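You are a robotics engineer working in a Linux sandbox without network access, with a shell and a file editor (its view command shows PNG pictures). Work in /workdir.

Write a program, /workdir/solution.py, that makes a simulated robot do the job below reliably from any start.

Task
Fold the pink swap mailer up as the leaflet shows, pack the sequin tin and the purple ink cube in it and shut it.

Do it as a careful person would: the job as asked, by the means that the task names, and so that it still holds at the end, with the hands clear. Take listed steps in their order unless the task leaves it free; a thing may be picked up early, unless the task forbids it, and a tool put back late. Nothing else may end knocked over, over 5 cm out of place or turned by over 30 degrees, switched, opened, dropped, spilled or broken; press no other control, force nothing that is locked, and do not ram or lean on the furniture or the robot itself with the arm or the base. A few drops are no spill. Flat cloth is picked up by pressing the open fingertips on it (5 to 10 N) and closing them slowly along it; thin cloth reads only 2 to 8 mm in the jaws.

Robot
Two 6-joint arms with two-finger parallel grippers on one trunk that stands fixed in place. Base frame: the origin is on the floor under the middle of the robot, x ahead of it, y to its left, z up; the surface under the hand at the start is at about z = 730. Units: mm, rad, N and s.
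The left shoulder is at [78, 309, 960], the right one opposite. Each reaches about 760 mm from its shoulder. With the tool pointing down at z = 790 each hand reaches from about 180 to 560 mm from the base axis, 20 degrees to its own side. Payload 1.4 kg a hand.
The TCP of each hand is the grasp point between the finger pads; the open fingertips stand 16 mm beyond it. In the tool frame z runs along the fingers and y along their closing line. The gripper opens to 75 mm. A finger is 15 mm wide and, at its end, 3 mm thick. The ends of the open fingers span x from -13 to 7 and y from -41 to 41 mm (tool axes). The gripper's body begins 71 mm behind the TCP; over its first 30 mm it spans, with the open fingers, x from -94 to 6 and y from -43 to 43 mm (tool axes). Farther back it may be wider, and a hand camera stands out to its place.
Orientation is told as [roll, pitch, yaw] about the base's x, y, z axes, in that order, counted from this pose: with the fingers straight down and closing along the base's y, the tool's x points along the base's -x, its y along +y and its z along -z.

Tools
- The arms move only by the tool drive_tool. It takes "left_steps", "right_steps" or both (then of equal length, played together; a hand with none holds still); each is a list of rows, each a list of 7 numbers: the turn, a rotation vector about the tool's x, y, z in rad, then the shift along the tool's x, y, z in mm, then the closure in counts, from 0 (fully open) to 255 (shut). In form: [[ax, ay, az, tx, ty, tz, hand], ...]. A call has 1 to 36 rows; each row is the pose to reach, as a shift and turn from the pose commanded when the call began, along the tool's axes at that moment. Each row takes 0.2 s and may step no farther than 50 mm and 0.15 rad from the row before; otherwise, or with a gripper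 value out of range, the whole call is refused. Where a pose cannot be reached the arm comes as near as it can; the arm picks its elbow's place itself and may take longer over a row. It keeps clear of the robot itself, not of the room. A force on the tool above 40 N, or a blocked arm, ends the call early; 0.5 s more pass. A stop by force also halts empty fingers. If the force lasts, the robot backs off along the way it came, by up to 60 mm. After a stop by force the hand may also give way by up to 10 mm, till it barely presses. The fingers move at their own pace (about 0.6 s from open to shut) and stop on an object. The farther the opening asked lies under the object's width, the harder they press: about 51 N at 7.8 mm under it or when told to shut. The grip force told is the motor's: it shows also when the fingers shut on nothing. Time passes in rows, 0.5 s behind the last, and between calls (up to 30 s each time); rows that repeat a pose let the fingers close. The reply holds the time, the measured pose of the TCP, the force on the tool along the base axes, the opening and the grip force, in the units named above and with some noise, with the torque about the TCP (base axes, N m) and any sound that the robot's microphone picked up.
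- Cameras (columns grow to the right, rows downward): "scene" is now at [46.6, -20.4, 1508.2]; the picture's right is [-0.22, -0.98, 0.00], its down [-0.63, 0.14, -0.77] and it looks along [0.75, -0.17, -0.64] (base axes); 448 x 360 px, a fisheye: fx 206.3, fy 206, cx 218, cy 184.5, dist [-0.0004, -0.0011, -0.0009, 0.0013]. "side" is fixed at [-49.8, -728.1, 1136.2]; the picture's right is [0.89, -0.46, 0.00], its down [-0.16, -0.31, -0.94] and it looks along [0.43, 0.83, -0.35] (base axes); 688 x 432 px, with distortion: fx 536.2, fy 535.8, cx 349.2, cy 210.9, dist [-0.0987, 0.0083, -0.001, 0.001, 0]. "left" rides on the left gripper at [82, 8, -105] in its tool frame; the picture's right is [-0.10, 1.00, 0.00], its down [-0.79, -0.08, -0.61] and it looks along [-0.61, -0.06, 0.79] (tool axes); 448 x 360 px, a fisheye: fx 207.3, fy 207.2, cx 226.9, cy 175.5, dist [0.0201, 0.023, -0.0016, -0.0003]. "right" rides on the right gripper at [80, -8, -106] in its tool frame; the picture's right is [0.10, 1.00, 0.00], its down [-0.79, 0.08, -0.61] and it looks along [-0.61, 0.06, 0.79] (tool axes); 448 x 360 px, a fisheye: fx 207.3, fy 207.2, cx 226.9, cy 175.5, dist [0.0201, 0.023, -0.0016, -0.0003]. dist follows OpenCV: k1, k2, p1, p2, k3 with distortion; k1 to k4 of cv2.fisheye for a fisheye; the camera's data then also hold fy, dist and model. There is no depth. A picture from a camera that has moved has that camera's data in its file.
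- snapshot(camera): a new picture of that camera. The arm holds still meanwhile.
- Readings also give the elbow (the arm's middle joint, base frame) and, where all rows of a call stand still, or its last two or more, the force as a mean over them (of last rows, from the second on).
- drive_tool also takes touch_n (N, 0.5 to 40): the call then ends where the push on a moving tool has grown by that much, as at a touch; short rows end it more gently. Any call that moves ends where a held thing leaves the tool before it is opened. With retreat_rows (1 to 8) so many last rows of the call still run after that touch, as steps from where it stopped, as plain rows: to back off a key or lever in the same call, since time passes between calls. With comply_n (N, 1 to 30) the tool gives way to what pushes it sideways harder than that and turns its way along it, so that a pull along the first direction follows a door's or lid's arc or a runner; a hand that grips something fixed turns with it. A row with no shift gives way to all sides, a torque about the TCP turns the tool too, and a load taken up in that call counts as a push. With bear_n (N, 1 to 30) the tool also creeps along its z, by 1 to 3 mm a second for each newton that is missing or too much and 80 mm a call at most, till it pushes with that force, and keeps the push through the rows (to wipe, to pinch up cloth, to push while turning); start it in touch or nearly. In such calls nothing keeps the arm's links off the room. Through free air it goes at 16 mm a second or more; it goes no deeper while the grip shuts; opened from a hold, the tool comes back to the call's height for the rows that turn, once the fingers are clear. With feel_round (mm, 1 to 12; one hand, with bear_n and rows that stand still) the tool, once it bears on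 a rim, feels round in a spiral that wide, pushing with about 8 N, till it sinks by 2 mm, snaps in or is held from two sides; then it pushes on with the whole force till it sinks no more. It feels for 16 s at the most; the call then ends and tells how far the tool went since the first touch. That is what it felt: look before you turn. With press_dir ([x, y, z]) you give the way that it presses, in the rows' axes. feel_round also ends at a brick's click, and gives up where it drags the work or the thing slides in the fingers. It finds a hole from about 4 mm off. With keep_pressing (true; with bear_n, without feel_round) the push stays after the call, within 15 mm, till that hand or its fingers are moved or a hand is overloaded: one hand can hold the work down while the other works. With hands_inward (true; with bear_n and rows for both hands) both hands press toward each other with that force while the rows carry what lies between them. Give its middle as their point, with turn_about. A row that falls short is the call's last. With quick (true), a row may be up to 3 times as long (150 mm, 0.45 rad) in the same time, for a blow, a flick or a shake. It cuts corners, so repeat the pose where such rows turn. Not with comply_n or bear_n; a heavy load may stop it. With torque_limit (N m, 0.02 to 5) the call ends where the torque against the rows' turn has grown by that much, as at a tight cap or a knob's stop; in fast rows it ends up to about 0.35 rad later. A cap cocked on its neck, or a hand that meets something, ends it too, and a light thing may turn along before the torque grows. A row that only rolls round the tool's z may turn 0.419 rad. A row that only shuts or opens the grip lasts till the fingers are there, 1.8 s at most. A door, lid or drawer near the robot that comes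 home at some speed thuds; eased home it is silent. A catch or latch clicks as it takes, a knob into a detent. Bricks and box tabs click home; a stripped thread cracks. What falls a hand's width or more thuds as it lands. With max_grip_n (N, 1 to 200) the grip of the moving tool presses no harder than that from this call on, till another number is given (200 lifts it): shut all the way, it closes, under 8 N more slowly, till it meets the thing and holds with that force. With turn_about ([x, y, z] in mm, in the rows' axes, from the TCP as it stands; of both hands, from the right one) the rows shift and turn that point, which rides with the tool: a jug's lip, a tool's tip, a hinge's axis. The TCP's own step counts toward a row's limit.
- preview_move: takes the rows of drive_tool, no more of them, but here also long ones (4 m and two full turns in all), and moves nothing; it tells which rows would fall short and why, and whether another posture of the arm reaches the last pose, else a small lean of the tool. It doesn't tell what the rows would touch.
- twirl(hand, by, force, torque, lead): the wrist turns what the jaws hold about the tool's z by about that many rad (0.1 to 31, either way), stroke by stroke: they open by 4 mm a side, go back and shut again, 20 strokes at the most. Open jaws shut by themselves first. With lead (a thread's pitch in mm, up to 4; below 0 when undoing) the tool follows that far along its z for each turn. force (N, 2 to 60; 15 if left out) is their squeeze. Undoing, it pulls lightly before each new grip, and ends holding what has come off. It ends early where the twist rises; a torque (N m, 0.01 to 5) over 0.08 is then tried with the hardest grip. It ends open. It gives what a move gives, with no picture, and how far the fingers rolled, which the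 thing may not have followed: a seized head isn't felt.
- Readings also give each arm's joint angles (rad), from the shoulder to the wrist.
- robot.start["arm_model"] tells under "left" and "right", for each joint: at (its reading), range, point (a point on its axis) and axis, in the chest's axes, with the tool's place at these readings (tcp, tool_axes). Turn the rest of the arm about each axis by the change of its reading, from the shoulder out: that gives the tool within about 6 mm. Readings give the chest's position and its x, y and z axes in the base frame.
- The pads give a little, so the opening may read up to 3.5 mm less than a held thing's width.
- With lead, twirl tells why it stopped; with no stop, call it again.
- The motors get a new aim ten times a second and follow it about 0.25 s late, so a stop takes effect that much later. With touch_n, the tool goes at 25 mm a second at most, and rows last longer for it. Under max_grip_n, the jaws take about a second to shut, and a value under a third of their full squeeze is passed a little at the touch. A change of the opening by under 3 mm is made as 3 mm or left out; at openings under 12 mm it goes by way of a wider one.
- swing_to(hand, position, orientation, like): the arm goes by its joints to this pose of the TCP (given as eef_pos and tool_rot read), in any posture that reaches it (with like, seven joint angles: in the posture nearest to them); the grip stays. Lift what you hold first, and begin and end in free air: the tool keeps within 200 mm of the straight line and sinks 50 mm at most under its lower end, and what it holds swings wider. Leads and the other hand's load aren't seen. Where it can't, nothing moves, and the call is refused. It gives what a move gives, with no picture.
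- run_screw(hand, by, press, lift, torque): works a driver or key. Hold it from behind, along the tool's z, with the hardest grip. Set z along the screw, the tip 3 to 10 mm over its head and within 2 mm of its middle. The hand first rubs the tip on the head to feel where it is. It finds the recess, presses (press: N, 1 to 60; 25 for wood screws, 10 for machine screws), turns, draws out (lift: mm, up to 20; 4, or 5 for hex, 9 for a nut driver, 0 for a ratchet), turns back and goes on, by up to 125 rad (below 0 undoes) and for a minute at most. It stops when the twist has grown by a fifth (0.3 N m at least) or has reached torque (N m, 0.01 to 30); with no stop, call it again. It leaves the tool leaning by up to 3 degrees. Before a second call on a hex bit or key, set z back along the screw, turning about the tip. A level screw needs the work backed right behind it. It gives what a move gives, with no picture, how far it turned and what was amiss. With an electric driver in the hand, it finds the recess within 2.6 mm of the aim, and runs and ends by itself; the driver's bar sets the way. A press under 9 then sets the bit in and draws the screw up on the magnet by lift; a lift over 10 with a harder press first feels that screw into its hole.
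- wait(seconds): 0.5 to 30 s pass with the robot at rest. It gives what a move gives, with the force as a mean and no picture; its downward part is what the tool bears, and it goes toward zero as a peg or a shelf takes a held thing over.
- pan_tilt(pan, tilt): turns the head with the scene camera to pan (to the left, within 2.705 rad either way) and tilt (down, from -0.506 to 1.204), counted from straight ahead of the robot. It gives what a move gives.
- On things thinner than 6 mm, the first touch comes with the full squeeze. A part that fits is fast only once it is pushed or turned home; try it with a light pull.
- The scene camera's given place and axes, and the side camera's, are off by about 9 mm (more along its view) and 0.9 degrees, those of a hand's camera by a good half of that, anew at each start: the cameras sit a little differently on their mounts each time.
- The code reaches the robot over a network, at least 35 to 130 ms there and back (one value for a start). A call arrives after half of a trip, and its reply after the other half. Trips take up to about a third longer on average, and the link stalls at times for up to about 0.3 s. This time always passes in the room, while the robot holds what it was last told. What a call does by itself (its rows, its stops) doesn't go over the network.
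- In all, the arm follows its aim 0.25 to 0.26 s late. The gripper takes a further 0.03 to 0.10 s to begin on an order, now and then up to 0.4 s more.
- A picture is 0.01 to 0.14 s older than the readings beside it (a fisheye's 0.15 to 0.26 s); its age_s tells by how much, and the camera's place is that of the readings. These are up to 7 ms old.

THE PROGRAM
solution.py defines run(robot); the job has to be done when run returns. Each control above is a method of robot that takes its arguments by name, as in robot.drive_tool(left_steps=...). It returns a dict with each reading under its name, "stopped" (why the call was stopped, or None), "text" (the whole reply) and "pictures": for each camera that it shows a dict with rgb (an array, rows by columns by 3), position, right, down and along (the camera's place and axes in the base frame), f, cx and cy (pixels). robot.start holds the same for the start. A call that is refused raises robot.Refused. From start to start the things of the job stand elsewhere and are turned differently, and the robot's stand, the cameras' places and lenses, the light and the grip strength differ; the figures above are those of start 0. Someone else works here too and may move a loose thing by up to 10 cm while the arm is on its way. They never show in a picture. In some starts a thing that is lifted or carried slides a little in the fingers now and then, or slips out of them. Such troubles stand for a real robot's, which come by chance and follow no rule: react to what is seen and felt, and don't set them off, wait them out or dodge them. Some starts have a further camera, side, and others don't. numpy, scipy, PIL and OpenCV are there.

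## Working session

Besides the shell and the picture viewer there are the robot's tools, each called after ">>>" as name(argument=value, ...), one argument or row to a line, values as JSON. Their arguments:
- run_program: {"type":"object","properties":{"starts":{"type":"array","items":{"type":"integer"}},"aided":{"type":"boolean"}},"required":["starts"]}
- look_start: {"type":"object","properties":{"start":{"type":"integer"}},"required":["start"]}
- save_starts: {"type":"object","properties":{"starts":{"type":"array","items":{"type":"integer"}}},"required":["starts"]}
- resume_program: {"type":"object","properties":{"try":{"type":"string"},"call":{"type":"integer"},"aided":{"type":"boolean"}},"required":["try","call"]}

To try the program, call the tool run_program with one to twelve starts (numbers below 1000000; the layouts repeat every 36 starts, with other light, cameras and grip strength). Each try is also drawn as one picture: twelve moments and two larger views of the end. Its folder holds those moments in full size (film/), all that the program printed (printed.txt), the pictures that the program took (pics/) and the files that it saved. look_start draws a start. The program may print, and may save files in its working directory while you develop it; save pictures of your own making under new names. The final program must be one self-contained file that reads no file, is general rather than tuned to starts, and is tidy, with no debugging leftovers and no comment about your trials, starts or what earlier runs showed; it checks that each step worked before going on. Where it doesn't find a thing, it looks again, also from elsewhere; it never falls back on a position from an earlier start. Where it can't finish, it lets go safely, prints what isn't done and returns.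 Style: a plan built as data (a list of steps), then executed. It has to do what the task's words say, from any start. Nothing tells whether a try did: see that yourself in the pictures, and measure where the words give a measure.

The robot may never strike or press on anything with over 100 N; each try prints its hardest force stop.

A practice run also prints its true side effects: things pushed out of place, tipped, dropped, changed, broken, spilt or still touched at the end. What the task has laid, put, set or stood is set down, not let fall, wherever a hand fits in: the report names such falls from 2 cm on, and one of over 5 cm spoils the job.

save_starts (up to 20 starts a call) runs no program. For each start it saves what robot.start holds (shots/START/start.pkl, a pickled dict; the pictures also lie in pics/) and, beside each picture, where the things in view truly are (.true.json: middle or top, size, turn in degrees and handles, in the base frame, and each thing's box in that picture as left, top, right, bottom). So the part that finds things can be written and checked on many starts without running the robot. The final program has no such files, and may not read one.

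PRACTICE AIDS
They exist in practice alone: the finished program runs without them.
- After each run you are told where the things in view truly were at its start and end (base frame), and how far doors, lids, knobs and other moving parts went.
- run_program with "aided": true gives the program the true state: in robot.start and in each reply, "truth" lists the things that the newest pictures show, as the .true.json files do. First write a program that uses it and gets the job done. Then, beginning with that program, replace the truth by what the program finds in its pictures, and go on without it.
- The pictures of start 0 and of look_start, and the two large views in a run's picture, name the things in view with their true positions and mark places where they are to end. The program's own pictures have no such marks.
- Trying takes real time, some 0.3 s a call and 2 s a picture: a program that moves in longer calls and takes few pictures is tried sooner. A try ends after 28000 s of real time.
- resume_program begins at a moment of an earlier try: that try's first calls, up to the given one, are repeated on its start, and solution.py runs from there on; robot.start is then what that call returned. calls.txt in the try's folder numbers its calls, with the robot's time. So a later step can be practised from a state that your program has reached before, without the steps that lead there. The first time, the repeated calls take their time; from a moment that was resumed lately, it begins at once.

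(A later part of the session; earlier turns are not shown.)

```bash
cd /workdir && cat dev/exp.py && cat dev/prim.py && cat solution.py
```

```text
"""quick rig for physics experiments on start 8 / 2 (aided, stored calibration)"""
import pickle,os,time,sys
from util import *
from kin import *
from cal3 import gen
from fing import fitfing
from tmpl import delta
H=('left','right')
def lerp(A,B,t): return pose(A[:3,3]+(B[:3,3]-A[:3,3])*t,Rot.from_rotvec(rotvec(B[:3,:3]@A[:3,:3].T)*t).as_matrix()@A[:3,:3])
def at(p,R,tp=(1.25,0,16)): return pose(np.array(p,float)-R@np.array(tp),R)
def short(n): return ''.join(w[0] for w in n[17:].split()).upper()
KP=np.array([80,80,80,10,10,10.])*1000
class W(np.ndarray):
    f=np.zeros(3); tp=np.array([1.25,0,16])
class Rig:
    def __init__(s,robot,st,resume=None):
        s.robot=robot; s0=pickle.load(open(f'/workdir/shots/{st}/start.pkl','rb')); cal=pickle.load(open('/workdir/dev/cal.pkl','rb'))
        s.K={h:chain(s0,h) for h in H}; s.x={h:cal[st,h][0] for h in H}; s.M={};s.D={}
        for h in H:
            M=cal[st,h][1]; s.M[h]=delta(M,fitfing(s0['pictures'][h],M,74.9)[0]); s.D[h]=M@inv(s.M[h])
        s.cmd={h:pose(s0[h+'_eef_pos'],rpy(s0[h+'_tool_rot'])) for h in H}; s.g={h:0 for h in H}; s.q={h:s.K[h].at for h in H}
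        s.f={h:np.zeros(3) for h in H}; s.qc=dict(s.q); s.r=s0; s.n=0; s.B=boxT(truth(st)['pink swap mailer']); s.shots=[]; s.tp={}; s.ang={}
        if resume:
            s.cmd,s.g,s.q,s.r,s.n,s.B,*f=pickle.load(open(f'/workdir/runs/{resume[0]}/ck_{resume[1]}.pkl','rb'))
            if f: s.f=f[0]
    def ck(s,name=None):
        pickle.dump((s.cmd,s.g,s.q,s.r,s.n,s.B,s.f),open(f'ck_{name or s.n}.pkl','wb'))
        if name: print('CK',name,s.n)
    def wait(s,t): s.robot.wait(seconds=t); s.n+=1
    def true(s,h,q): return gen(s.K[h],q,s.x[h],np.zeros(6))[0]@s.D[h]
    def now(s,h): return s.true(h,np.array(s.r[h+'_joint angles'])[JOINTS])
    def aim(s,h): return s.true(h,s.q[h])
    def ik(s,h,T,q):
        for _ in range(5):
            q,e=s.K[h].ik(T@inv(s.true(h,q))@s.K[h].fk(q),q)
        if e>.5: raise RuntimeError(f'no ik {h} {T[:3,3]} {q} {e}')
        return q
    def move(s,v=120,w=.6,hold=0,gl=None,gr=None,left=None,right=None,log=False,df=2.5,**kw):
        WP={h:([s.aim(h)]+([p] if isinstance(p,np.ndarray) else list(p))) for h,p in zip(H,(left,right)) if p is not None}
        for h,g in zip(H,(gl,gr)):
            if g is not None:
                s.g[h]=g
                if h not in WP: WP[h]=[s.aim(h)]*max([2]+[len(x) for x in WP.values()])
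        GG={h:[] for h in WP}; rows={h:[] for h in WP}; QQ={h:[] for h in WP}
        for i in range(len(next(iter(WP.values())))-1):
            n=max(int(max(np.linalg.norm(P[i][:3,3]-P[i+1][:3,3])/v,np.linalg.norm(rotvec(P[i][:3,:3].T@P[i+1][:3,:3]))/w)/.2)+1 for P in WP.values())
            n=max([n]+[int(np.linalg.norm(getattr(P[i+1],'f',np.zeros(3))-s.f[h])/df)+1 for h,P in WP.items() if P[0] is not P[1]])
            for h,P in WP.items():
                for k in range(1,n+1):
                    s.q[h]=s.ik(h,lerp(P[i],P[i+1],k/n),s.q[h])
                    f1=getattr(P[i+1],'f',np.zeros(3)) if not (len(P)>1 and P[0] is P[1]) else s.f[h]
                    s.f[h]=s.f[h]+(f1-s.f[h])/(n-k+1)
                    F,PP,A=s.K[h].frames(s.q[h]); s.tp[h]=getattr(P[i+1],'tp',[1.25,0,16]); c=F[:3,3]+F[:3,:3]@s.tp[h]
                    s.qc[h]=s.q[h]+np.cross(A,c-PP)@s.f[h]/KP
                    rows[h].append(s.K[h].fk(s.qc[h])); QQ[h].append(s.qc[h])
                    if getattr(P[i+1],'gap',None) is not None: s.g[h]+=(255*(1-P[i+1].gap/75)-s.g[h])/(n-k+1)
                    GG[h].append(int(round(s.g[h])))
        G=[]
        for k in range(len(rows[h])):
            a,b=[balls(s.K[h],QQ[h][k] if h in WP else s.q[h]) for h in H]; G.append([gap_arms(a,b),gap_slab(a),gap_slab(b),gap_table(a)+15,gap_table(b)+15])
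        if np.min(G)<12: print('NEAR line',sys._getframe(1).f_lineno,np.min(G,0).round(),file=sys.stderr)
        for h in WP: rows[h]+=rows[h][-1:]*hold; GG[h]+=GG[h][-1:]*hold
        for i in range(0,len(rows[h]),36):
            a={}
            for h in WP:
                a[h+'_steps']=[[*rotvec((D:=inv(s.cmd[h])@T)[:3,:3]),*D[:3,3],g] for T,g in zip(rows[h][i:i+36],GG[h][i:])]; s.cmd[h]=rows[h][i:i+36][-1]
            s.r=s.robot.drive_tool(**a,**kw); s.n+=1
            ex={k:v for k,v in s.r.items() if 'sound' in k or 'heard' in k}
            if ex: print('SOUND',ex)
            for k,t in s.r.items():
                if 'out of reach' in k:
                    raise SystemError('SHORT '+k[:5]+t[:120])
            if s.r['stopped']:
                print('STOP',s.r['stopped'])
                for h in H: s.cmd[h]=pose(s.r[h+'_eef_pos'],rpy(s.r[h+'_tool_rot'])); s.q[h]=np.array(s.r[h+'_joint angles'])[JOINTS]; s.f[h]=np.zeros(3)
                break
        s.ck()
        if log:
            for h in WP: s.rep(h)
    def rep(s,h):
        q=np.array(s.r[h+'_joint angles'])[JOINTS]; F,P,A=s.K[h].frames(q)
        open('/workdir/dev/stiff.txt','a').write(' '.join(map(str,np.r_[q-s.qc[h],np.cross(A,F[:3,3]-P)@s.r[h+'_force']/1000+A@s.r[h+'_wrist_torque']]))+'\n')
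        Bi=inv(s.B); tp=np.r_[s.tp[h],1]; A,N=Bi@s.aim(h),Bi@s.now(h)
        print(' ',h[0],'aim',(A@tp)[:3].round(1),'dev',((N-A)@tp)[:3].round(1),np.degrees(rotvec(N[:3,:3]@A[:3,:3].T)).round(1),'F',(Bi[:3,:3]@s.r[h+'_force']).round(1),'gap',s.r[h+'_finger_gap'])
    def snap(s,*cams,label=''):
        A={};m=None
        for c in cams:
            r=s.robot.snapshot(camera=c); s.n+=1; p=r['pictures'][c]
            for t in r.get('truth',[]):
                if 'now' in t and 'mailer' in t['name']: A[short(t['name'])]=int(t['now'])
                if t['name']=='pink swap mailer': m=t; s.B=boxT(t)
            im=p['rgb']
            if c in H: im=im[::-1,::-1][60:,24:424]
            else:
                u,v=proj(p,s.B[:3,3]+[0,0,40]); k=1.35 if c=='side' else 2.6
                im=cv2.warpAffine(im,np.array([[k,0,200-k*u],[0,k,150-k*v]]),(400,300),flags=cv2.INTER_CUBIC)
            im=np.ascontiguousarray((255*(im/255.)**.75).astype(np.uint8)); cv2.putText(im,f'{s.n} {label}',(4,16),0,.55,(255,255,0),2); s.shots.append(im)
        s.ang.update(A); s.ck()
        print(s.n,label,m and (m['centre'],m['yaw'],m['tilt']),' '.join(f'{k}={v}' for k,v in sorted(A.items()) if v))
        save('/workdir/dev/sheet.jpg',grid(s.shots[-16:],4 if len(s.shots)>9 else 3))
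    def b(s,p,az,tilt,roll=0,side=0,tp=(1.25,0,16),f=(0,0,0)):
        "pose in box frame"
        T=(s.B@at(p,orient(az,tilt,roll,side),tp)).view(W); T.f=s.B[:3,:3]@f; T.tp=np.array(tp); return T
    def o(s,p,y,z,tp=(1.25,0,16),f=(0,0,0),gap=None):
        "box frame, closing axis y and finger direction z"
        z=np.array(z,float); z/=np.linalg.norm(z); y=y-z*(z@y); y/=np.linalg.norm(y)
        T=(s.B@at(p,np.c_[np.cross(y,z),y,z],tp)).view(W); T.f=s.B[:3,:3]@f; T.tp=np.array(tp); T.gap=gap; return T
    def w(s,p,az,tilt,roll=0,side=0,tp=(1.25,0,16),f=(0,0,0)):
        "pose in base frame, z over the table"
        T=at(np.add(p,[0,0,730]),orient(az,tilt,roll,side),tp).view(W); T.f=np.array(f,float); T.tp=np.array(tp); return T
    def nat(s,h,p,tilt,f=(0,0,0),roll=0):
        return s.w(p,np.degrees(np.arctan2(p[1]-(300 if h=='left' else -300),p[0]-60)),tilt,roll,f=f)
    def drag(s,pl,pr,goal,N=5,mu=.5):
        B0=s.B; B1=boxT(dict(yaw=goal[2],centre=[*goal[:2],0])); c=np.r_[(np.add(pl,pr))/2,0]; C=pose(c,np.eye(3)); Wp={}
        for h,p in zip(H,(pl,pr)):
            P=np.array([(lerp(B0@C,B1@C,t)@inv(C)@[*p,2.5,1])[:3]-[0,0,730] for t in np.linspace(0,1,9)]); V=np.gradient(P,axis=0); V/=np.linalg.norm(V,axis=1)[:,None]
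            Wp[h]=[s.nat(h,P[0]+[0,0,25],20),s.nat(h,P[0],20),s.nat(h,P[0],20,(0,0,-N))]+[s.nat(h,p,20,v*mu*N-[0,0,N]) for p,v in zip(P,V)]+[s.nat(h,P[-1],20,(0,0,-N)),s.nat(h,P[-1],20),s.nat(h,P[-1]+[0,0,30],20)]
        s.move(**{h:Wp[h][:1] for h in H},gl=255,gr=255); s.move(**{h:Wp[h][1:] for h in H},v=60)
from exp import *
cs=lambda a:np.array((np.cos(np.radians(a)),np.sin(np.radians(a))))
def Hd(R,w,r,x=-60,al=35,gap=None,dz=0,f=(0,0,0)):
    c,s=cs(w); u=np.array([0,-c,s]); return R.o([x,-51-r*c,r*s+1+dz],np.array([0,s,c])*np.sign(al),-u*cs(al)[0]+[cs(al)[1],0,0],gap=gap,f=f)
def Ear(R,sx,sy,w,e,az,lean,r=36,h=17,off=3,k=1,roll=0):
    "sy=-1 front, +1 back"
    u=np.array([0,sy*cs(w)[0],cs(w)[1]]); n=np.array([0,-sy*cs(w)[1],cs(w)[0]]); x=np.array([sx,0,0]); c,s=cs(e)
    d=c*x+s*n; t=-s*x+c*n
    return R.b([78.5*sx,51*sy,1]+u*h+d*r-t*off,az if sx>0 else 180-az,lean,roll*sx,f=t*k*(20+.75*e)*.29/r)
def Side(R,sx,x,z,lam,gap,fin,tau=28,y=-12,f=(0,0)):
    "fin=+1 inner finger's tip at x,z; -1 outer"
    (cl,sl),(ct,st)=cs(lam),cs(tau)
    return R.o([sx*x,y,z],np.array([-cl,0,sl*sx]),[-sl*ct*sx,st,-cl*ct],tp=(5,fin*sx*gap/2,16),f=(sx*f[0],0,f[1]),gap=gap)
def ears(R,h,wb=77):
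    sx=1 if h=='right' else -1
    b=lambda p,az,lean,roll=0:R.b([p[0]*sx,*p[1:]],az if sx>0 else 180-az,lean,roll*sx)
    BE=lambda e,**k:Ear(R,sx,1,wb,e,np.interp(e,[45,90,120,150],[177,172,158,130]),np.interp(e,[90,150],[50,35]),roll=-105,**k)
    R.move(**{h:[b([170,30,60],172,48,-105),b([160,90,25],172,50,-105)],'g'+h[0]:255})
    R.move(**{h:[BE(-12,off=20,k=0)]+[BE(e) for e in (0,30,60,90,120,145)]},v=70,hold=10,log=True); R.snap(h)
    R.move(**{h:[BE(e,k=0,off=6) for e in (120,90,60)]+[b([150,0,40],180,45,-90),b([150,-85,30],130,35)]}); R.snap(h)
    R.move(**{h:[Ear(R,sx,-1,88,0,130,35,off=18,k=0)]+[Ear(R,sx,-1,88,e,130+e*.42,35) for e in (0,30,60,90,120,142)]},v=70,hold=10,log=True)
    R.move(**{h:[Ear(R,sx,-1,88,e,180,35,k=0,off=6) for e in (120,90,60)]+[b([150,-20,50],170,40)]}); R.snap(*H)
def side(R,h):
    sx=1 if h=='right' else -1; o=H[h=='left']
    L0=R.aim(o); L1=L0.copy(); L1[2,3]+=30; B=R.B
    S=lambda *a,**k:Side(R,sx,*a,**k)
    R.move(**{o:[L1,L1],h:[S(215,50,50,0,0,tau=10),S(215,10,50,0,0,tau=10)]})
    R.move(**{h:[S(200,5,50,0,0,tau=10),S(166,5,50,0,0,tau=10)]})
    R.move(**{o:[L0],h:[S(165,22,50,0,0,tau=15)]})
    R.move(**{h:[S(150,50,50,0,0,tau=20,f=(-.3,.3)),S(125,72,50,0,0,f=(-.5,.2)),S(100,82,50,20,1,f=(-.8,0)),S(75,80,50,30,1,f=(-.8,-.5))]},v=70); R.snap(h); B=R.B
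    S=lambda *a,**k:Side(R,sx,*a,y=0,**k)
    R.move(**{h:[S(62,72,30,30,1,f=(-1.5,-.7)),S(54,58,0,33,1,f=(-1.5,-1.5)),S(54,48,0,33,1,f=(-.5,-2.5))]},v=40,hold=10,log=True); R.snap(h); R.B=B
    R.move(**{h:[S(83,33,0,30,-1,f=(0,-2.5)),S(82,22,0,26,-1,f=(0,-1.5)),S(82,7,0,26,-1,f=(0,-1))]},v=30,hold=20,log=True); R.snap(h); R.B=B
    R.move(**{h:[S(82,7,0,15,-1),S(78.5,7,0,3,0)]},v=30,hold=3,log=True); R.snap(h); R.B=B
    R.move(**{h:[S(78.5,7,0,3,0)]*4+[S(78.5,5,0,3,0,f=(0,-14))]},hold=5,max_grip_n=6,log=True); R.snap(h); R.B=B
    R.move(**{h:[S(78.5,5,0,3,0)]})
def LidP(a,x,l,n=0,wb=87):
    return np.r_[x,np.array([51,.75])+48*cs(wb)+l*cs(a)+n*cs(a+90)]
def LidG(R,sx,a,l,gap,x=45,al=35,f=(0,0,0)):
    return R.o(LidP(a,sx*x,l),np.r_[0,cs(a+90)]*sx,np.r_[-sx*cs(al)[1],-cs(a)*cs(al)[0]],gap=gap,f=f)
def Wing(R,sx,a,e,off=4,k=1,d=31,l=70):
    c,s=cs(e); az=np.interp(e,[0,90,160],[165,140,120]); lean=np.interp(e,[0,90,160],[30,35,55])
    return R.b(LidP(a,sx*(72.3+d*c+off*s),l,d*s-off*c),az if sx>0 else 180-az,lean,f=np.r_[-sx*s,c*cs(a+90)]*k*(20+.75*e)*.59/d)
def wing(R,h,top=150):
    sx=1 if h=='right' else -1; o=H[h=='left']; B=R.B
    R.move(**{o:[LidG(R,-sx,90,175,40,x=100),LidG(R,-sx,90,160,40,x=80),LidG(R,-sx,90,85,40)],h:[R.b([sx*160,0,140],90+sx*60,30),R.b([sx*150,75,125],90+sx*75,30),Wing(R,sx,90,0,off=22,k=0)],'g'+h[0]:255})
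    R.move(**{o:[LidG(R,-sx,90,85,0)]},hold=3); R.snap(*H); R.B=B
    P=[Wing(R,sx,90,e) for e in (0,30,60,90,120,top)]
    R.move(**{h:P,o:[LidG(R,-sx,90,85,0,f=-.6*inv(B)[:3,:3]@p.f-[0,0,2]) for p in P]},v=60,hold=25,log=True); R.snap(h); R.B=B
    R.move(**{h:[Wing(R,sx,90,e,k=0,off=7) for e in (120,90,60)]+[R.b([sx*150,0,140],90+sx*60,30)],o:[LidG(R,-sx,90,85,0)]*4})
    R.move(**{o:[LidG(R,-sx,90,85,30),LidG(R,-sx,90,160,30,x=90)]}); R.snap(*H)
def Stop(R,x,y,z,f=0): return R.b([x,y,z],-4,50,100,f=(0,-f,0))
def Tuck(R,l,t,r=28,off=4,Ml=None,Mt=None,x=15):
    a=89+l; Ml=(20+.75*l)*.92-15*cs(l)[1] if Ml is None else Ml
    Fn=Mt/r; Ft=(Ml-Fn*(r+99.5*cs(t)[0]))/(99.5*max(cs(t)[1],.5))
    return R.b(LidP(a,x,99.5,wb=89)+np.r_[0,r*cs(a+t)-off*cs(a+t+90)],np.interp(a+t,[100,250],[160,112]),np.interp(a+t,[170,255],[25,52]),f=np.r_[0,Fn*cs(a+t+90)+Ft*cs(a+t)])
import sys; sys.path.insert(0,'/workdir/dev')
from prim import *
def run(robot):
    R=Rig(robot,8,('053_start8',229))
    R.move(right=R.b([130,-90,170],140,30)); R.move(left=[Hd(R,89,80,x=-70,gap=30),Hd(R,89,30,x=-40,gap=30)]); R.move(gl=255,hold=3); R.B=boxT(dict(yaw=-90,centre=[405,0,0]))
    R.move(left=[Hd(R,89,30,x=-40),Hd(R,89,30,x=-40,gap=30),Hd(R,89,80,x=-100,gap=30)]); R.snap('right'); B=R.B
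    def see(*c): R.snap(*(c or H)); R.B=B
    R.move(left=[R.b([-170,40,70],5,48,90),Stop(R,-130,80,40),Stop(R,-10,75,30),Stop(R,-10,59,30)],right=[Tuck(R,10,42,Ml=0,Mt=0,r=90,off=30)]*3+[Tuck(R,10,42,Ml=0,Mt=0,off=18)],gr=255,gl=255)
    R.move(right=[Tuck(R,10,42,Ml=0,Mt=0),Tuck(R,30,46,Mt=9),Tuck(R,50,50,Mt=14)],v=60,log=True); see()
    R.move(right=[Tuck(R,55,65,Mt=42),Tuck(R,55,80,Mt=68)],left=[Stop(R,-10,58,30,f) for f in (.3,1)],v=40,log=True); see()
    R.move(right=[Tuck(R,56,95,Mt=78),Tuck(R,58,108,Mt=86)],left=[Stop(R,-10,58,30,f) for f in (1.5,2)],v=40,log=True); see()
    R.move(right=[Tuck(R,66,108,Mt=80),Tuck(R,72,106,Mt=76)],v=40,log=True); see()
    R.move(right=[Tuck(R,70,95,Mt=0,Ml=0),Tuck(R,65,70,Mt=0,Ml=0)],left=[Stop(R,-10,60,30)]*2,v=40); see()
    P=lambda z,f=0:R.b([10,-32,z],110,25,f=(0,0,-f))
    R.move(right=[P(110),P(53),P(52,4)],v=50,log=True); see()
    R.move(right=[P(52,12)],v=50,log=True); see()
    R.move(right=[P(52),P(120)],v=50); see(); R.wait(30); see()
```

```bash
cd /workdir && cat dev/util.py dev/kin.py dev/tmpl.py dev/cal3.py dev/fing.py dev/box.py dev/dry.py
```

```text
import numpy as np, cv2, json, glob, pickle
from scipy.spatial.transform import Rotation as Rot
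np.set_printoptions(precision=2,suppress=True,linewidth=200)
def loadpic(path):
    c=json.load(open(path.replace('.png','.json')))
    c={k:(np.array(v) if isinstance(v,list) else v) for k,v in c.items()}
    c['rgb']=cv2.imread(path)[:,:,::-1].copy()
    return c
def camT(c):
    T=np.eye(4); M=np.array([c['right'],c['down'],c['along']]).T
    u,_,v=np.linalg.svd(M); T[:3,:3]=u@v; T[:3,3]=c['position']; return T
def projc(c,P):
    P=np.asarray(P,float); x,y,z=P[...,0],P[...,1],P[...,2]; k=c['dist']
    if c['model']=='fisheye':
        r=np.hypot(x,y)+1e-9; t=np.arctan2(r,z); t2=t*t
        d=t*(1+t2*(k[0]+t2*(k[1]+t2*(k[2]+t2*k[3]))))/r
        u,v=x*d,y*d
    else:
        a,b=x/z,y/z; r2=a*a+b*b; d=1+r2*(k[0]+r2*(k[1]+r2*k[4]))
        u=a*d+2*k[2]*a*b+k[3]*(r2+2*a*a); v=b*d+k[2]*(r2+2*b*b)+2*k[3]*a*b
    return np.stack([c['f']*u+c['cx'],c['fy']*v+c['cy']],-1)
def proj(c,P,T=None):
    T=camT(c) if T is None else T
    return projc(c,(np.asarray(P,float)-T[:3,3])@T[:3,:3])
def rayc(c,uv):
    uv=np.asarray(uv,float).reshape(-1,2); K=np.array([[c['f'],0,c['cx']],[0,c['fy'],c['cy']],[0,0,1]])
    if c['model']=='fisheye':
        a=(uv-[c['cx'],c['cy']])/[c['f'],c['fy']]; d=np.linalg.norm(a,axis=1)+1e-12; t=d.copy(); k=c['dist']
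        for _ in range(20): t2=t*t; t=d/(1+t2*(k[0]+t2*(k[1]+t2*(k[2]+t2*k[3]))))
        return np.c_[a/d[:,None]*np.sin(t)[:,None],np.cos(t)]
    a=cv2.undistortPoints(uv[:,None],K,c['dist'])[:,0]; a=np.c_[a,np.ones(len(a))]
    return a/np.linalg.norm(a,axis=1)[:,None]
def onplane(c,uv,z,T=None):
    T=camT(c) if T is None else T
    d=rayc(c,uv)@T[:3,:3].T
    return T[:3,3]+d*((z-T[2,3])/d[:,2])[:,None]
def truth(s):
    T={}
    for f in glob.glob(f'/workdir/shots/{s}/pics/*.true.json'):
        for t in json.load(open(f))['things']: T[t['name']]=t
    return T
def boxT(m):
    T=np.eye(4); T[:3,:3]=Rot.from_euler('z',m['yaw'],degrees=True).as_matrix(); T[:3,3]=m['centre']; T[2,3]=730; return T
def rect(c,B,xr,yr,s,z=0,T=None):
    X,Y=np.meshgrid(np.arange(xr[0],xr[1],1/s),np.arange(yr[1],yr[0],-1/s))
    P=np.stack([X,Y,0*X+z],-1)@B[:3,:3].T+B[:3,3]
    uv=proj(c,P,T).astype(np.float32)
    return cv2.remap(c['rgb'],uv[...,0],uv[...,1],cv2.INTER_CUBIC)
def save(n,im): cv2.imwrite(n,np.ascontiguousarray(im[:,:,::-1]) if im.ndim==3 else im)
def grid(ims,n):
    ims=list(ims)
    h=max(i.shape[0] for i in ims); w=max(i.shape[1] for i in ims)
    ims=[np.pad(i,((0,h-i.shape[0]),(0,w-i.shape[1]),(0,0))) for i in ims]
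    while len(ims)%n: ims.append(0*ims[0])
    return np.vstack([np.hstack(ims[i:i+n]) for i in range(0,len(ims),n)])
import numpy as np
from scipy.spatial.transform import Rotation as Rot
R0=np.diag([-1.,1,-1])
JOINTS=[0,1,3,4,5,6]
def pose(p,R):
    T=np.eye(4); T[:3,:3]=R; T[:3,3]=p; return T
def rpy(a): return Rot.from_euler('xyz',a).as_matrix()@R0
def inv(T): return pose(-T[:3,:3].T@T[:3,3],T[:3,:3].T)
def turn(axis,a):
    x,y,z=axis; K=np.array([[0,-z,y],[z,0,-x],[-y,x,0]])
    return np.eye(3)+np.sin(a)*K+(1-np.cos(a))*K@K
def rotvec(R): return Rot.from_matrix(R).as_rotvec()
class Chain:
    def __init__(s,m,chest):
        s.at=np.array(m['at'])[JOINTS]; s.range=np.array(m['range'])[JOINTS]
        s.point=np.array(m['point'])[JOINTS]@chest[:3,:3].T+chest[:3,3]
        s.axis=np.array(m['axis'])[JOINTS]@chest[:3,:3].T; s.axis/=np.linalg.norm(s.axis,axis=1)[:,None]
        s.tool=chest@pose(m['tcp'],Rot.from_matrix(np.array(m['tool_axes']).T).as_matrix())
    def frames(s,q):
        R=np.eye(3); p=np.zeros(3); P=[];A=[]
        for c,a,d in zip(s.point,s.axis,q-s.at):
            P.append(R@c+p); A.append(R@a); R=R@turn(a,d); p=P[-1]-R@c
        return pose(p,R)@s.tool,np.array(P),np.array(A)
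    def fk(s,q): return s.frames(q)[0]
    def ik(s,T,q,n=30):
        q=np.array(q,float)
        for _ in range(n):
            F,P,A=s.frames(q)
            e=np.r_[T[:3,3]-F[:3,3],200*rotvec(T[:3,:3]@F[:3,:3].T)]
            if np.linalg.norm(e)<0.02: break
            J=np.vstack([np.cross(A,F[:3,3]-P).T,200*A.T])
            d=np.linalg.solve(J.T@J+9*np.eye(6),J.T@e); d*=min(1,0.5/abs(d).max())
            q=np.clip(q+d,s.range[:,0],s.range[:,1])
        return q,np.linalg.norm(e)
def chain(start,h):
    return Chain(start['arm_model'][h],pose(start['chest position'],np.array(start['chest axes']).T))
def orient(az,tilt,roll=0,side=0):
    "fingers lean out by tilt toward azimuth az, hand rolled about its own z"
    return Rot.from_euler('ZYX',[az,-tilt,side],degrees=True).as_matrix()@turn([0,0,1],np.radians(roll))@R0
BALLS=[np.array(b,float) for b in (
 [(1,0,10,7),(-6,0,-14,13),(-20,0,-45,24),(-6,32,-78,10),(-6,-32,-78,10),(-86,33,-78,11),(-86,-33,-78,11),(-44,0,-85,32),(-44,0,-120,33),(-44,0,-155,33),(10,0,-120,10),(35,0,-120,7),(60,0,-120,7),(88,0,-118,18)],
 [(3,12,65,39),(3,-12,65,39),(72,12,19,22),(72,-12,19,22),(72,12,-15,22),(72,-12,-15,22),(35,0,17,31)],
 [(-50,0,0,34),(-100,0,10,34),(-160,0,12,40),(-220,0,0,36)])]
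RAD=np.concatenate([b[:,3] for b in BALLS])
def balls(k,q):
    F,P,A=k.frames(q); u=P[3]-P[2]; u/=np.linalg.norm(u)
    w=(F@[-44,0,-166,1])[:3]; x=(P[4]-w)/39.5; z=(P[3]-w)/74.2; y=np.cross(z,x)
    return np.vstack([BALLS[0][:,:3]@F[:3,:3].T+F[:3,3],BALLS[1][:,:3]@[x,y,z]+w,BALLS[2][:,:3]@[u,y,np.cross(u,y)]+P[3]])
def gap_arms(a,b): return (np.linalg.norm(a[:,None]-b,axis=2)-RAD-RAD[:,None]).min()
def gap_slab(a):
    u,v=a[:,0]-164,a[:,2]-865
    return (np.hypot(np.maximum(u,0),np.maximum(v,0))+np.minimum(np.maximum(u,v),0)-RAD).min()
def gap_table(a): return (a[3:,2]-RAD[3:]-730).min()
LIM=np.array([[-2.5,2.5],[-1.536,2.059],[.035,3.054],[-1.536,1.536],[.035,3.107],[-2.059,2.059]])
def aik(h,T):
    "closed form, right-arm convention for both arms"
    T=np.asarray(T); R=T[...,:3,:3]; w=T[...,:3,3]+R@[-44,0,-166.]-[60,300 if h=='left' else -300,960]
    q1=np.arctan2(w[...,1],w[...,0]); c,s=np.cos(q1)[...,None],np.sin(q1)[...,None]
    X,Y,Z=c*R[...,0,:]+s*R[...,1,:],c*R[...,1,:]-s*R[...,0,:],R[...,2,:]
    q5=np.arccos(np.clip(Y[...,2],-1,1)); ph=np.arctan2(X[...,2],Z[...,2])%(2*np.pi); q6=np.arctan2(Y[...,0],Y[...,1])
    r=np.hypot(w[...,0],w[...,1])-20-74*np.sin(ph); z=w[...,2]-74*np.cos(ph)
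    k=(r*r+z*z-264**2-252.2**2)/(2*264*252.2); e=np.arccos(np.clip(k,-1,1))
    q2=np.arctan2(r,z)-np.arctan2(252.2*np.sin(e),264+252.2*np.cos(e)); q3=e+np.arctan2(60,245)
    q=np.stack([q1,q2,q3,ph-q2-q3,q5,q6],-1)
    return q,np.minimum(np.minimum(q-LIM[:,0],LIM[:,1]-q).min(-1),np.where(k<1,e-.2,1-k-.2))
from util import *
from scipy.optimize import least_squares
from scipy.ndimage import map_coordinates
HALF=[(0,-88),(4.5,-89),(8,-91.4),(10.3,-95),(11,-98.7),(78.5,-98.7),(78.6,-97.5),(100,-96),(124.4,-82),(124.4,-57),(121,-53),(122,-52.3),(128.5,-52.3),(128.8,-49),(133.7,-48.7),(179,-45.8),(179,-11),(181.5,-8),(181.5,0),(181.5,8),(179,11),(179,45.8),(133.7,48.7),(128.8,49),(128.5,52.3),(122,52.3),(121,53),(124.4,57),(124.4,82),(100,96),(78.6,97.5),(73,101),(85.3,106),(93,113.1),(99.6,121.7),(105.3,130.8),(111.6,143),(111.6,180),(73,193.5),(72,198.3),(67.8,198.5),(67.8,218),(65.2,227.9),(60.5,234.3),(54.5,238.3),(46,240.4),(0,240.4)]
def outline(H=HALF):
    H=np.array(H,float); return np.vstack([H,(H*[-1,1])[::-1][1:-1]])
def samples(O,step=4):
    P=[];N=[]
    for a,b in zip(O,np.roll(O,-1,0)):
        L=np.linalg.norm(b-a); n=int(L/step)
        if L<10: continue
        for i in range(n): P.append(a+(b-a)*(i+.5)/n); N.append([(b-a)[1]/L,-(b-a)[0]/L])
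    P=np.array(P);N=np.array(N)
    return np.c_[P,np.ones(len(P))*1.0],np.c_[N,np.zeros(len(P))]
def pink(rgb):
    f=cv2.GaussianBlur(rgb.astype(np.float32),(0,0),0.7)
    return (f[...,0]-f[...,1])/(f[...,0]+f[...,1]+20), f.mean(2)
def delta(T,x):
    T=T.copy(); T[:3,:3]=Rot.from_rotvec(x[:3]).as_matrix()@T[:3,:3]; T[:3,3]+=x[3:6]; return T
def fit(c,B,T=None,O=None):
    T=camT(c) if T is None else T
    P,N=samples(outline() if O is None else O); P=P@B[:3,:3].T+B[:3,3]; N=N@B[:3,:3].T
    pk,v=pink(c['rgb'])
    for w in (30,25,20,15,10,6,4,3,3):
        uv=proj(c,P,T); t=proj(c,P+np.cross([0,0,1],N),T)-uv; n=np.c_[t[:,1],-t[:,0]]; n/=np.linalg.norm(n,axis=1)[:,None]
        n*=np.sign(((proj(c,P+N,T)-uv)*n).sum(1))[:,None]
        s=np.arange(-w-2,w+2.01,0.25); q=uv[:,None]+s[None,:,None]*n[:,None]
        a=map_coordinates(pk,[q[...,1],q[...,0]],order=1); b=map_coordinates(v,[q[...,1],q[...,0]],order=1)
        g=a[:,4:-12]-a[:,12:-4]; g[(b[:,:-16]<70)|(b[:,16:]<70)|(a[:,16:]>0)|(a[:,:-16]<0.02)]=0
        k=g.argmax(1); ok=g.max(1)>0.04
        m=(uv+s[8:-8][k][:,None]*n)[ok]
        r=least_squares(lambda x:((proj(c,P[ok],delta(T,x))-m)*n[ok]).sum(1),np.zeros(6),x_scale=[.01]*3+[3]*3,loss='cauchy',f_scale=max(.5,w/6))
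        T=delta(T,r.x)
    fit.last=(P[ok],m,n[ok],r.fun)
    return T,ok.mean(),np.median(abs(r.fun))
if __name__=='__main__':
    ims=[]
    for s in range(36):
      B=boxT(truth(s)['pink swap mailer'])
      for h in ('left','right'):
        c=loadpic(f'../shots/{s}/pics/000_{h}.png')
        if np.linalg.norm(c['position'][:2]-B[:2,3])>260: continue
        T,f,e=fit(c,B); T0=camT(c)
        d=pickle.load(open(f'../shots/{s}/start.pkl','rb'))
        tcp=np.r_[d[h+'_eef_pos'],1]
        print(s,h,round(f,2),round(e,2),np.degrees(Rot.from_matrix(T[:3,:3]@T0[:3,:3].T).as_rotvec()),T[:3,3]-T0[:3,3],(T@np.linalg.inv(T0)@tcp-tcp)[:3])
        if f>0.6 and e<0.5:
            im=rect(c,B,(-200,200),(-115,255),3,1,T).astype(np.float32)
            im*=np.array([230,160,170])/np.median(im[600:900,400:800].reshape(-1,3),0)
            ims+= [im,im[:,::-1]]
    im=np.clip(np.median(ims,0),0,255).astype(np.uint8)
    np.save('/tmp/tm.npy',im)
    im=np.ascontiguousarray(im)
    O=outline(); O=O[O[:,0]>=0]
    cv2.polylines(im,[np.int32(np.c_[(O[:,0]+200)*3-.5,(255-O[:,1])*3]*16)],False,(0,0,255),1,cv2.LINE_AA,4)
    for x in range(-200,1,10):
        for y in range(-110,255,10): cv2.circle(im,((x+200)*3,(255-y)*3),2 if x%50==0 and y%50==0 else 0,(0,0,0),-1)
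    save('/tmp/a.png',im)
from tmpl import *
from kin import *
out=pickle.load(open('/tmp/cal1.pkl','rb'))
QM=np.array([0,.7,1.4,.7,1.57,0])
def gen(K,q,x,sg):
    R=np.eye(3);p=np.zeros(3);J=np.zeros((6,len(x)));cols=[]
    for j in range(6):
        c=K.point[j];a=K.axis[j];u=q[j]-QM[j]
        P=R@(c+x[9*j+3:9*j+6])+p
        R1=R@Rot.from_rotvec(x[9*j:9*j+3]).as_matrix()
        f=np.array([u,u*u/2,sg[j]])
        cols.append((P,R,R1@a,f))
        R=R1@turn(a,q[j]-K.at[j]+x[9*j+6:9*j+9]@f); p=P-R@c
    F=pose(p,R)@K.tool; Rt=F[:3,:3]
    F=F@pose(x[57:60],Rot.from_rotvec(x[54:57]).as_matrix())
    for j,(P,R,a,f) in enumerate(cols):
        d=F[:3,3]-P
        J[:3,9*j:9*j+3]=R; J[3:,9*j:9*j+3]=np.cross(R.T,d).T; J[3:,9*j+3:9*j+6]=R
        J[:,9*j+6:9*j+9]=np.outer(np.r_[a,np.cross(a,d)],f)
    J[:3,54:57]=Rt;J[3:,57:60]=Rt
    return F,J
def prior(K,rot=.7,tr=3,gain=.015,quad=.01,lash=.001,base=8,tool=5):
    C=np.zeros((60,60))
    for j in range(6):
        C[9*j:9*j+3,9*j:9*j+3]=np.radians(rot)**2*np.eye(3)+np.radians([1.5,2,2,4,4,5][j])**2*np.outer(K.axis[j],K.axis[j])
        C[9*j+3:9*j+9,9*j+3:9*j+9]=np.diag(np.r_[[base if j==0 else tr]*3,gain,quad,lash]**2)
    C[54:,54:]=np.diag(np.r_[[.01]*3,[tool]*3]**2)
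    return C
def meas(key):
    K,M,x0,D,Q,E,cam=out[key]; Z=[]
    for (i,q,Tm),(PP,mm,nn,e) in zip(D,E):
        F=Tm@inv(M); ok=abs(e)<1.2
        f=lambda d:((proj(cam,PP,delta(F,d)@M)-mm)*nn).sum(1)[ok]
        A=np.array([(f(d)-f(0*d))/1e-4 for d in np.eye(6)*1e-4]).T
        Z.append((q,np.sign(q-Q[i-1]) if i else 0*q,F,np.linalg.inv(A.T@A)))
    return K,M,Z
def solve(K,Z,C,n=(1.5,.3,.001)):
    x=np.zeros(60)
    for it in range(4):
        A=[];b=[];ld=0
        for q,sg,Fm,S in Z:
            F,J=gen(K,q,x,sg); e=np.r_[rotvec(Fm[:3,:3]@F[:3,:3].T),Fm[:3,3]-F[:3,3]]
            L=np.linalg.inv(np.linalg.cholesky(S*n[0]**2+np.diag([n[2]]*3+[n[1]]*3)**2)); ld-=2*np.log(np.diag(L)).sum()
            A.append(L@J);b.append(L@(e+J@x))
        A=np.vstack(A);b=np.concatenate(b); G=A@C@A.T+np.eye(len(b))
        x=C@A.T@np.linalg.solve(G,b)
    return x,b@np.linalg.solve(G,b)+np.linalg.slogdet(G)[1]+ld
if __name__=='__main__':
    MS={k:meas(k) for k in out}
    hp=dict(rot=.7,tr=3,gain=.015,quad=.01,lash=.001,base=8,tool=5); n=[1.5,.3,.001]
    def ev(hp,n): return sum(solve(K,Z,prior(K,**hp),n)[1] for K,M,Z in MS.values())
    best=ev(hp,n);print(best)
    for it in range(3):
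        for k in list(hp)+[0,1,2]:
            for f in (.55,1.6):
                h2=dict(hp);n2=list(n)
                if k in hp:h2[k]*=f
                else:n2[k]*=f
                e=ev(h2,n2)
                if e<best: best,hp,n=e,h2,n2;break
        print(best,hp,n)
    cal={}
    for key,(K,M,Z) in MS.items():
        for m in (3,6,10,20,30):
            x,_=solve(K,Z[:m],prior(K,**hp),n)
            e=np.array([Fm[:3,3]-gen(K,q,x,sg)[0][:3,3] for q,sg,Fm,S in Z[20:]]);print(key,m,np.sqrt((e**2).mean(0)))
        cal[key]=(x,M)
        print(np.round(x[:54].reshape(6,9)*np.r_[[57.3]*3,1,1,1,[57.3]*3],1),x[54:])
    pickle.dump(cal,open('cal.pkl','wb'))
from tmpl import *
from kin import *
def finger_pts(gap,prof):
    g=gap/2; P=[];N=[]
    xf,xb,t0,t1,t2,zt=prof
    for s in (1,-1):
        for z in np.linspace(13,-9,8): P.append([xf,s*(g+t0+(16-z)/28*(t1-t0)),z]);N.append([0,s,0.17])
        for z in np.linspace(-18,-44,8): P.append([xf,s*(g+t1+(-12-z)/40*(t2-t1)),z]);N.append([0,s,0.4])
        for z in np.linspace(13,2,8): P.append([xb-(16-z)*.95,s*g,z]);N.append([0,-s,0])
        for y in (.8,1.,1.2,1.4): P.append([xf,s*(g+y),zt]);N.append([0,0,1])
    return np.array(P),np.array(N)
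def fitfing(c,M,gap,prof=(6.5,-4,2.5,7.7,24.6,16)):
    P,N=finger_pts(gap,prof); v=cv2.GaussianBlur(c['rgb'].astype(np.float32).mean(2),(0,0),.5); x=np.zeros(6)
    tip=N[:,2]==1
    for it,w in enumerate((9,5,10,3,3)):
        T=delta(M,x)
        uv=proj(c,P,T); tg=np.where((N[:,2]==0)[:,None],[.95,0,1],np.cross([1,0,0],N)); t=proj(c,P+tg*.1,T)-uv; n=np.c_[t[:,1],-t[:,0]]; n/=np.linalg.norm(n,axis=1)[:,None]
        n*=np.sign(((proj(c,P+N*.1,T)-uv)*n).sum(1))[:,None]
        s=np.arange(-w-2,w+2.01,0.25); q=uv[:,None]+s[None,:,None]*n[:,None]
        a=map_coordinates(v,[q[...,1],q[...,0]],order=1)
        g=a[:,12:-4]-a[:,4:-12]; g[a[:,:-16]>90]=0
        k=g.argmax(1); ok=(g.max(1)>15)&(~tip|(it>1))
        wt=np.clip(g-.6*g.max(1)[:,None],0,None)*(abs(np.arange(g.shape[1])-k[:,None])<8)+1e-9
        m=uv+((wt*s[8:-8]).sum(1)/wt.sum(1))[:,None]*n
        r=least_squares(lambda x:np.r_[((proj(c,P,delta(M,x))-m)*n).sum(1)[ok],x/[.002,.002,.002,8,8,8]],x,x_scale=[.01]*3+[3]*3,loss='soft_l1',f_scale=.5)
        x=r.x
    e=((proj(c,P,delta(M,x))-m)*n).sum(1); e[~ok]=np.nan
    return x,e
if __name__=='__main__':
    X=[];E=[]
    for s in range(36):
        d=pickle.load(open(f'../shots/{s}/start.pkl','rb'))
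        for h in ('left','right'):
            c=d['pictures'][h]; M=inv(pose(d[h+'_eef_pos'],rpy(d[h+'_tool_rot'])))@camT(c)
            x,e=fitfing(c,M,d[h+'_finger_gap']); X.append(x);E.append(e)
            if s in (2,8): print(s,h,x[:3]*57.3,x[3:],np.nanstd(e))
    X=np.array(X);X[:,:3]*=57.3
    print(X[::2].mean(0),X[1::2].mean(0),X.std(0)); print(np.nanmedian(E,0).reshape(2,-1)); print(np.sort(np.nanstd(E,1))[::6])
from kin import *
import cv2
def mirror(P): return [(-x,y) for x,y in P[::-1]]
def whole(P): return P+mirror(P)
PANELS={'base':(None,None,whole([(80.8,-51),(80.8,51)])),
 'front':('base',(0,-51),whole([(4.5,-89),(10.3,-95),(11,-98.7),(78.5,-98.7),(78.5,-51)])),
 'back':('base',(0,51),whole([(78.5,51),(78.5,99)])),
 'lid':('back',(0,99),whole([(72.3,99),(72.3,198.5)])),
 'tuck':('lid',(0,198.5),whole([(67.8,198.5),(67.8,218),(65.2,227.9),(60.5,234.3),(54.5,238.3),(46,240.4)]))}
EAR=[(78.5,53),(121,53),(124.4,57),(124.4,82),(100,96),(78.5,97.5)]
for n,s in (('R',1),('L',-1)):
    for k,(par,x,P) in {'front ear':('front',78.5,[(x,-y) for x,y in EAR[::-1]]),'back ear':('back',78.5,EAR),
      'wing':('lid',72.3,[(72.3,101),(85.3,106),(93,113.1),(99.6,121.7),(105.3,130.8),(111.6,143),(111.6,180),(72.3,193.5)]),
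      'outer':('base',80.8,[(80.8,-52),(128.8,-52),(128.8,52),(80.8,52)]),'top':(n+'outer',128.8,[(128.8,-49),(133.7,-49),(133.7,49),(128.8,49)]),
      'inner':(n+'top',133.7,[(133.7,-48.7),(179,-45.8),(179,45.8),(133.7,48.7)])}.items():
        PANELS[n+k]=(par,(s*x,0),P if s>0 else mirror(P))
def place(ang):
    F={'base':pose([0,0,.75],np.eye(3))}
    for k,(par,h,P) in PANELS.items():
        if par:
            c=np.array([*h,0.]); R=turn(np.cross(c/np.linalg.norm(c),[0,0,1]),np.radians(ang.get(k,0))); F[k]=F[par]@pose(c-R@c,R)
    return F
def hand_pts(gap):
    P=[]
    for s in np.r_[0:30:2.,30:88:4.]:
        t=np.interp(s,[0,28,68,87],[2.4,7.5,24,28])
        for x in np.linspace(-4-.95*s,6.5,4+int(s/4)):
            for y in np.linspace(0,t,2+int(t/5)): P+=[(x,min(gap/2+y,max(43,gap/2+12)),16-s),(x,-min(gap/2+y,max(43,gap/2+12)),16-s)]
    P+=[(x,y,z) for x in np.linspace(-94,6,21) for y in np.linspace(-43,43,19) for z in (-71,-80,-90)]
    d=np.random.default_rng(0).normal(size=(120,3)); d/=np.linalg.norm(d,axis=1)[:,None]
    return np.vstack([P]+[b[:3]+b[3]*d for b in BALLS[0][7:]])
def clear(T,gap,ang):
    "T: tool in box frame -> distance to each panel"
    X=hand_pts(gap)@T[:3,:3].T+T[:3,3]; out={'table':X[:,2].min()}
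    for k,F in place(ang).items():
        L=(X-F[:3,3])@F[:3,:3]; P=cv2.convexHull(np.float32(PANELS[k][2]))[:,0]; E=np.roll(P,-1,0)-P; N=np.c_[E[:,1],-E[:,0]]/np.linalg.norm(E,axis=1)[:,None]
        out[k]=np.hypot(np.maximum(((L[:,None,:2]-P)*N).sum(2).max(1),0),L[:,2]).min()
    return out
def show(T,gap,ang,lab='',lim=12): print(lab,{k:round(float(v)) for k,v in clear(T,gap,ang).items() if v<lim})
import functools
hand_pts=functools.lru_cache(hand_pts)
HULL={}
for k in PANELS:
    P=cv2.convexHull(np.float32(PANELS[k][2]))[:,0]; E=np.roll(P,-1,0)-P; N=np.c_[E[:,1],-E[:,0]]/np.linalg.norm(E,axis=1)[:,None]; HULL[k]=N,(N*P).sum(1)
def score(T,gap,F,target,stride=3):
    Hp=hand_pts(gap)[::stride]; X=Hp@T[:3,:3].T+T[:3,3]; s=16-Hp[:,2]; out={'table':X[s>20,2].min()}
    for k,f in F.items():
        L=(X-f[:3,3])@f[:3,:3]; N,b=HULL[k]; d=np.hypot(np.maximum((L[:,:2]@N.T-b).max(1),0),L[:,2])
        out[k]=d[s>20].min()*1.5 if k in target else d.min()
    return out
import sys,os,runpy,io,contextlib; sys.path.insert(0,'/workdir/dev'); os.chdir('/tmp')
import exp,numpy as np
class Mock:
    def drive_tool(s,**k):
        for h in exp.H:
            if h+'_steps' in k:
                r=np.vstack([np.zeros(7),k[h+'_steps']]); d=np.diff(r,axis=0)
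                assert np.linalg.norm(d[:,3:6],axis=1).max()<50 and np.linalg.norm(d[:,:3],axis=1).max()<.15,d
        return s.rig.r
    def wait(s,**k): return s.rig.r
    def pan_tilt(s,**k): return s.rig.r
init=exp.Rig.__init__
def ini(s,robot,*a,**k): init(s,robot,*a,**k); robot.rig=s; s.r['stopped']=None
exp.Rig.__init__=ini; exp.Rig.snap=lambda s,*a,**k:None; exp.Rig.rep=lambda s,h:None
with contextlib.redirect_stdout(io.StringIO()): runpy.run_path('/workdir/solution.py')['run'](Mock())
print('dry ok')
```

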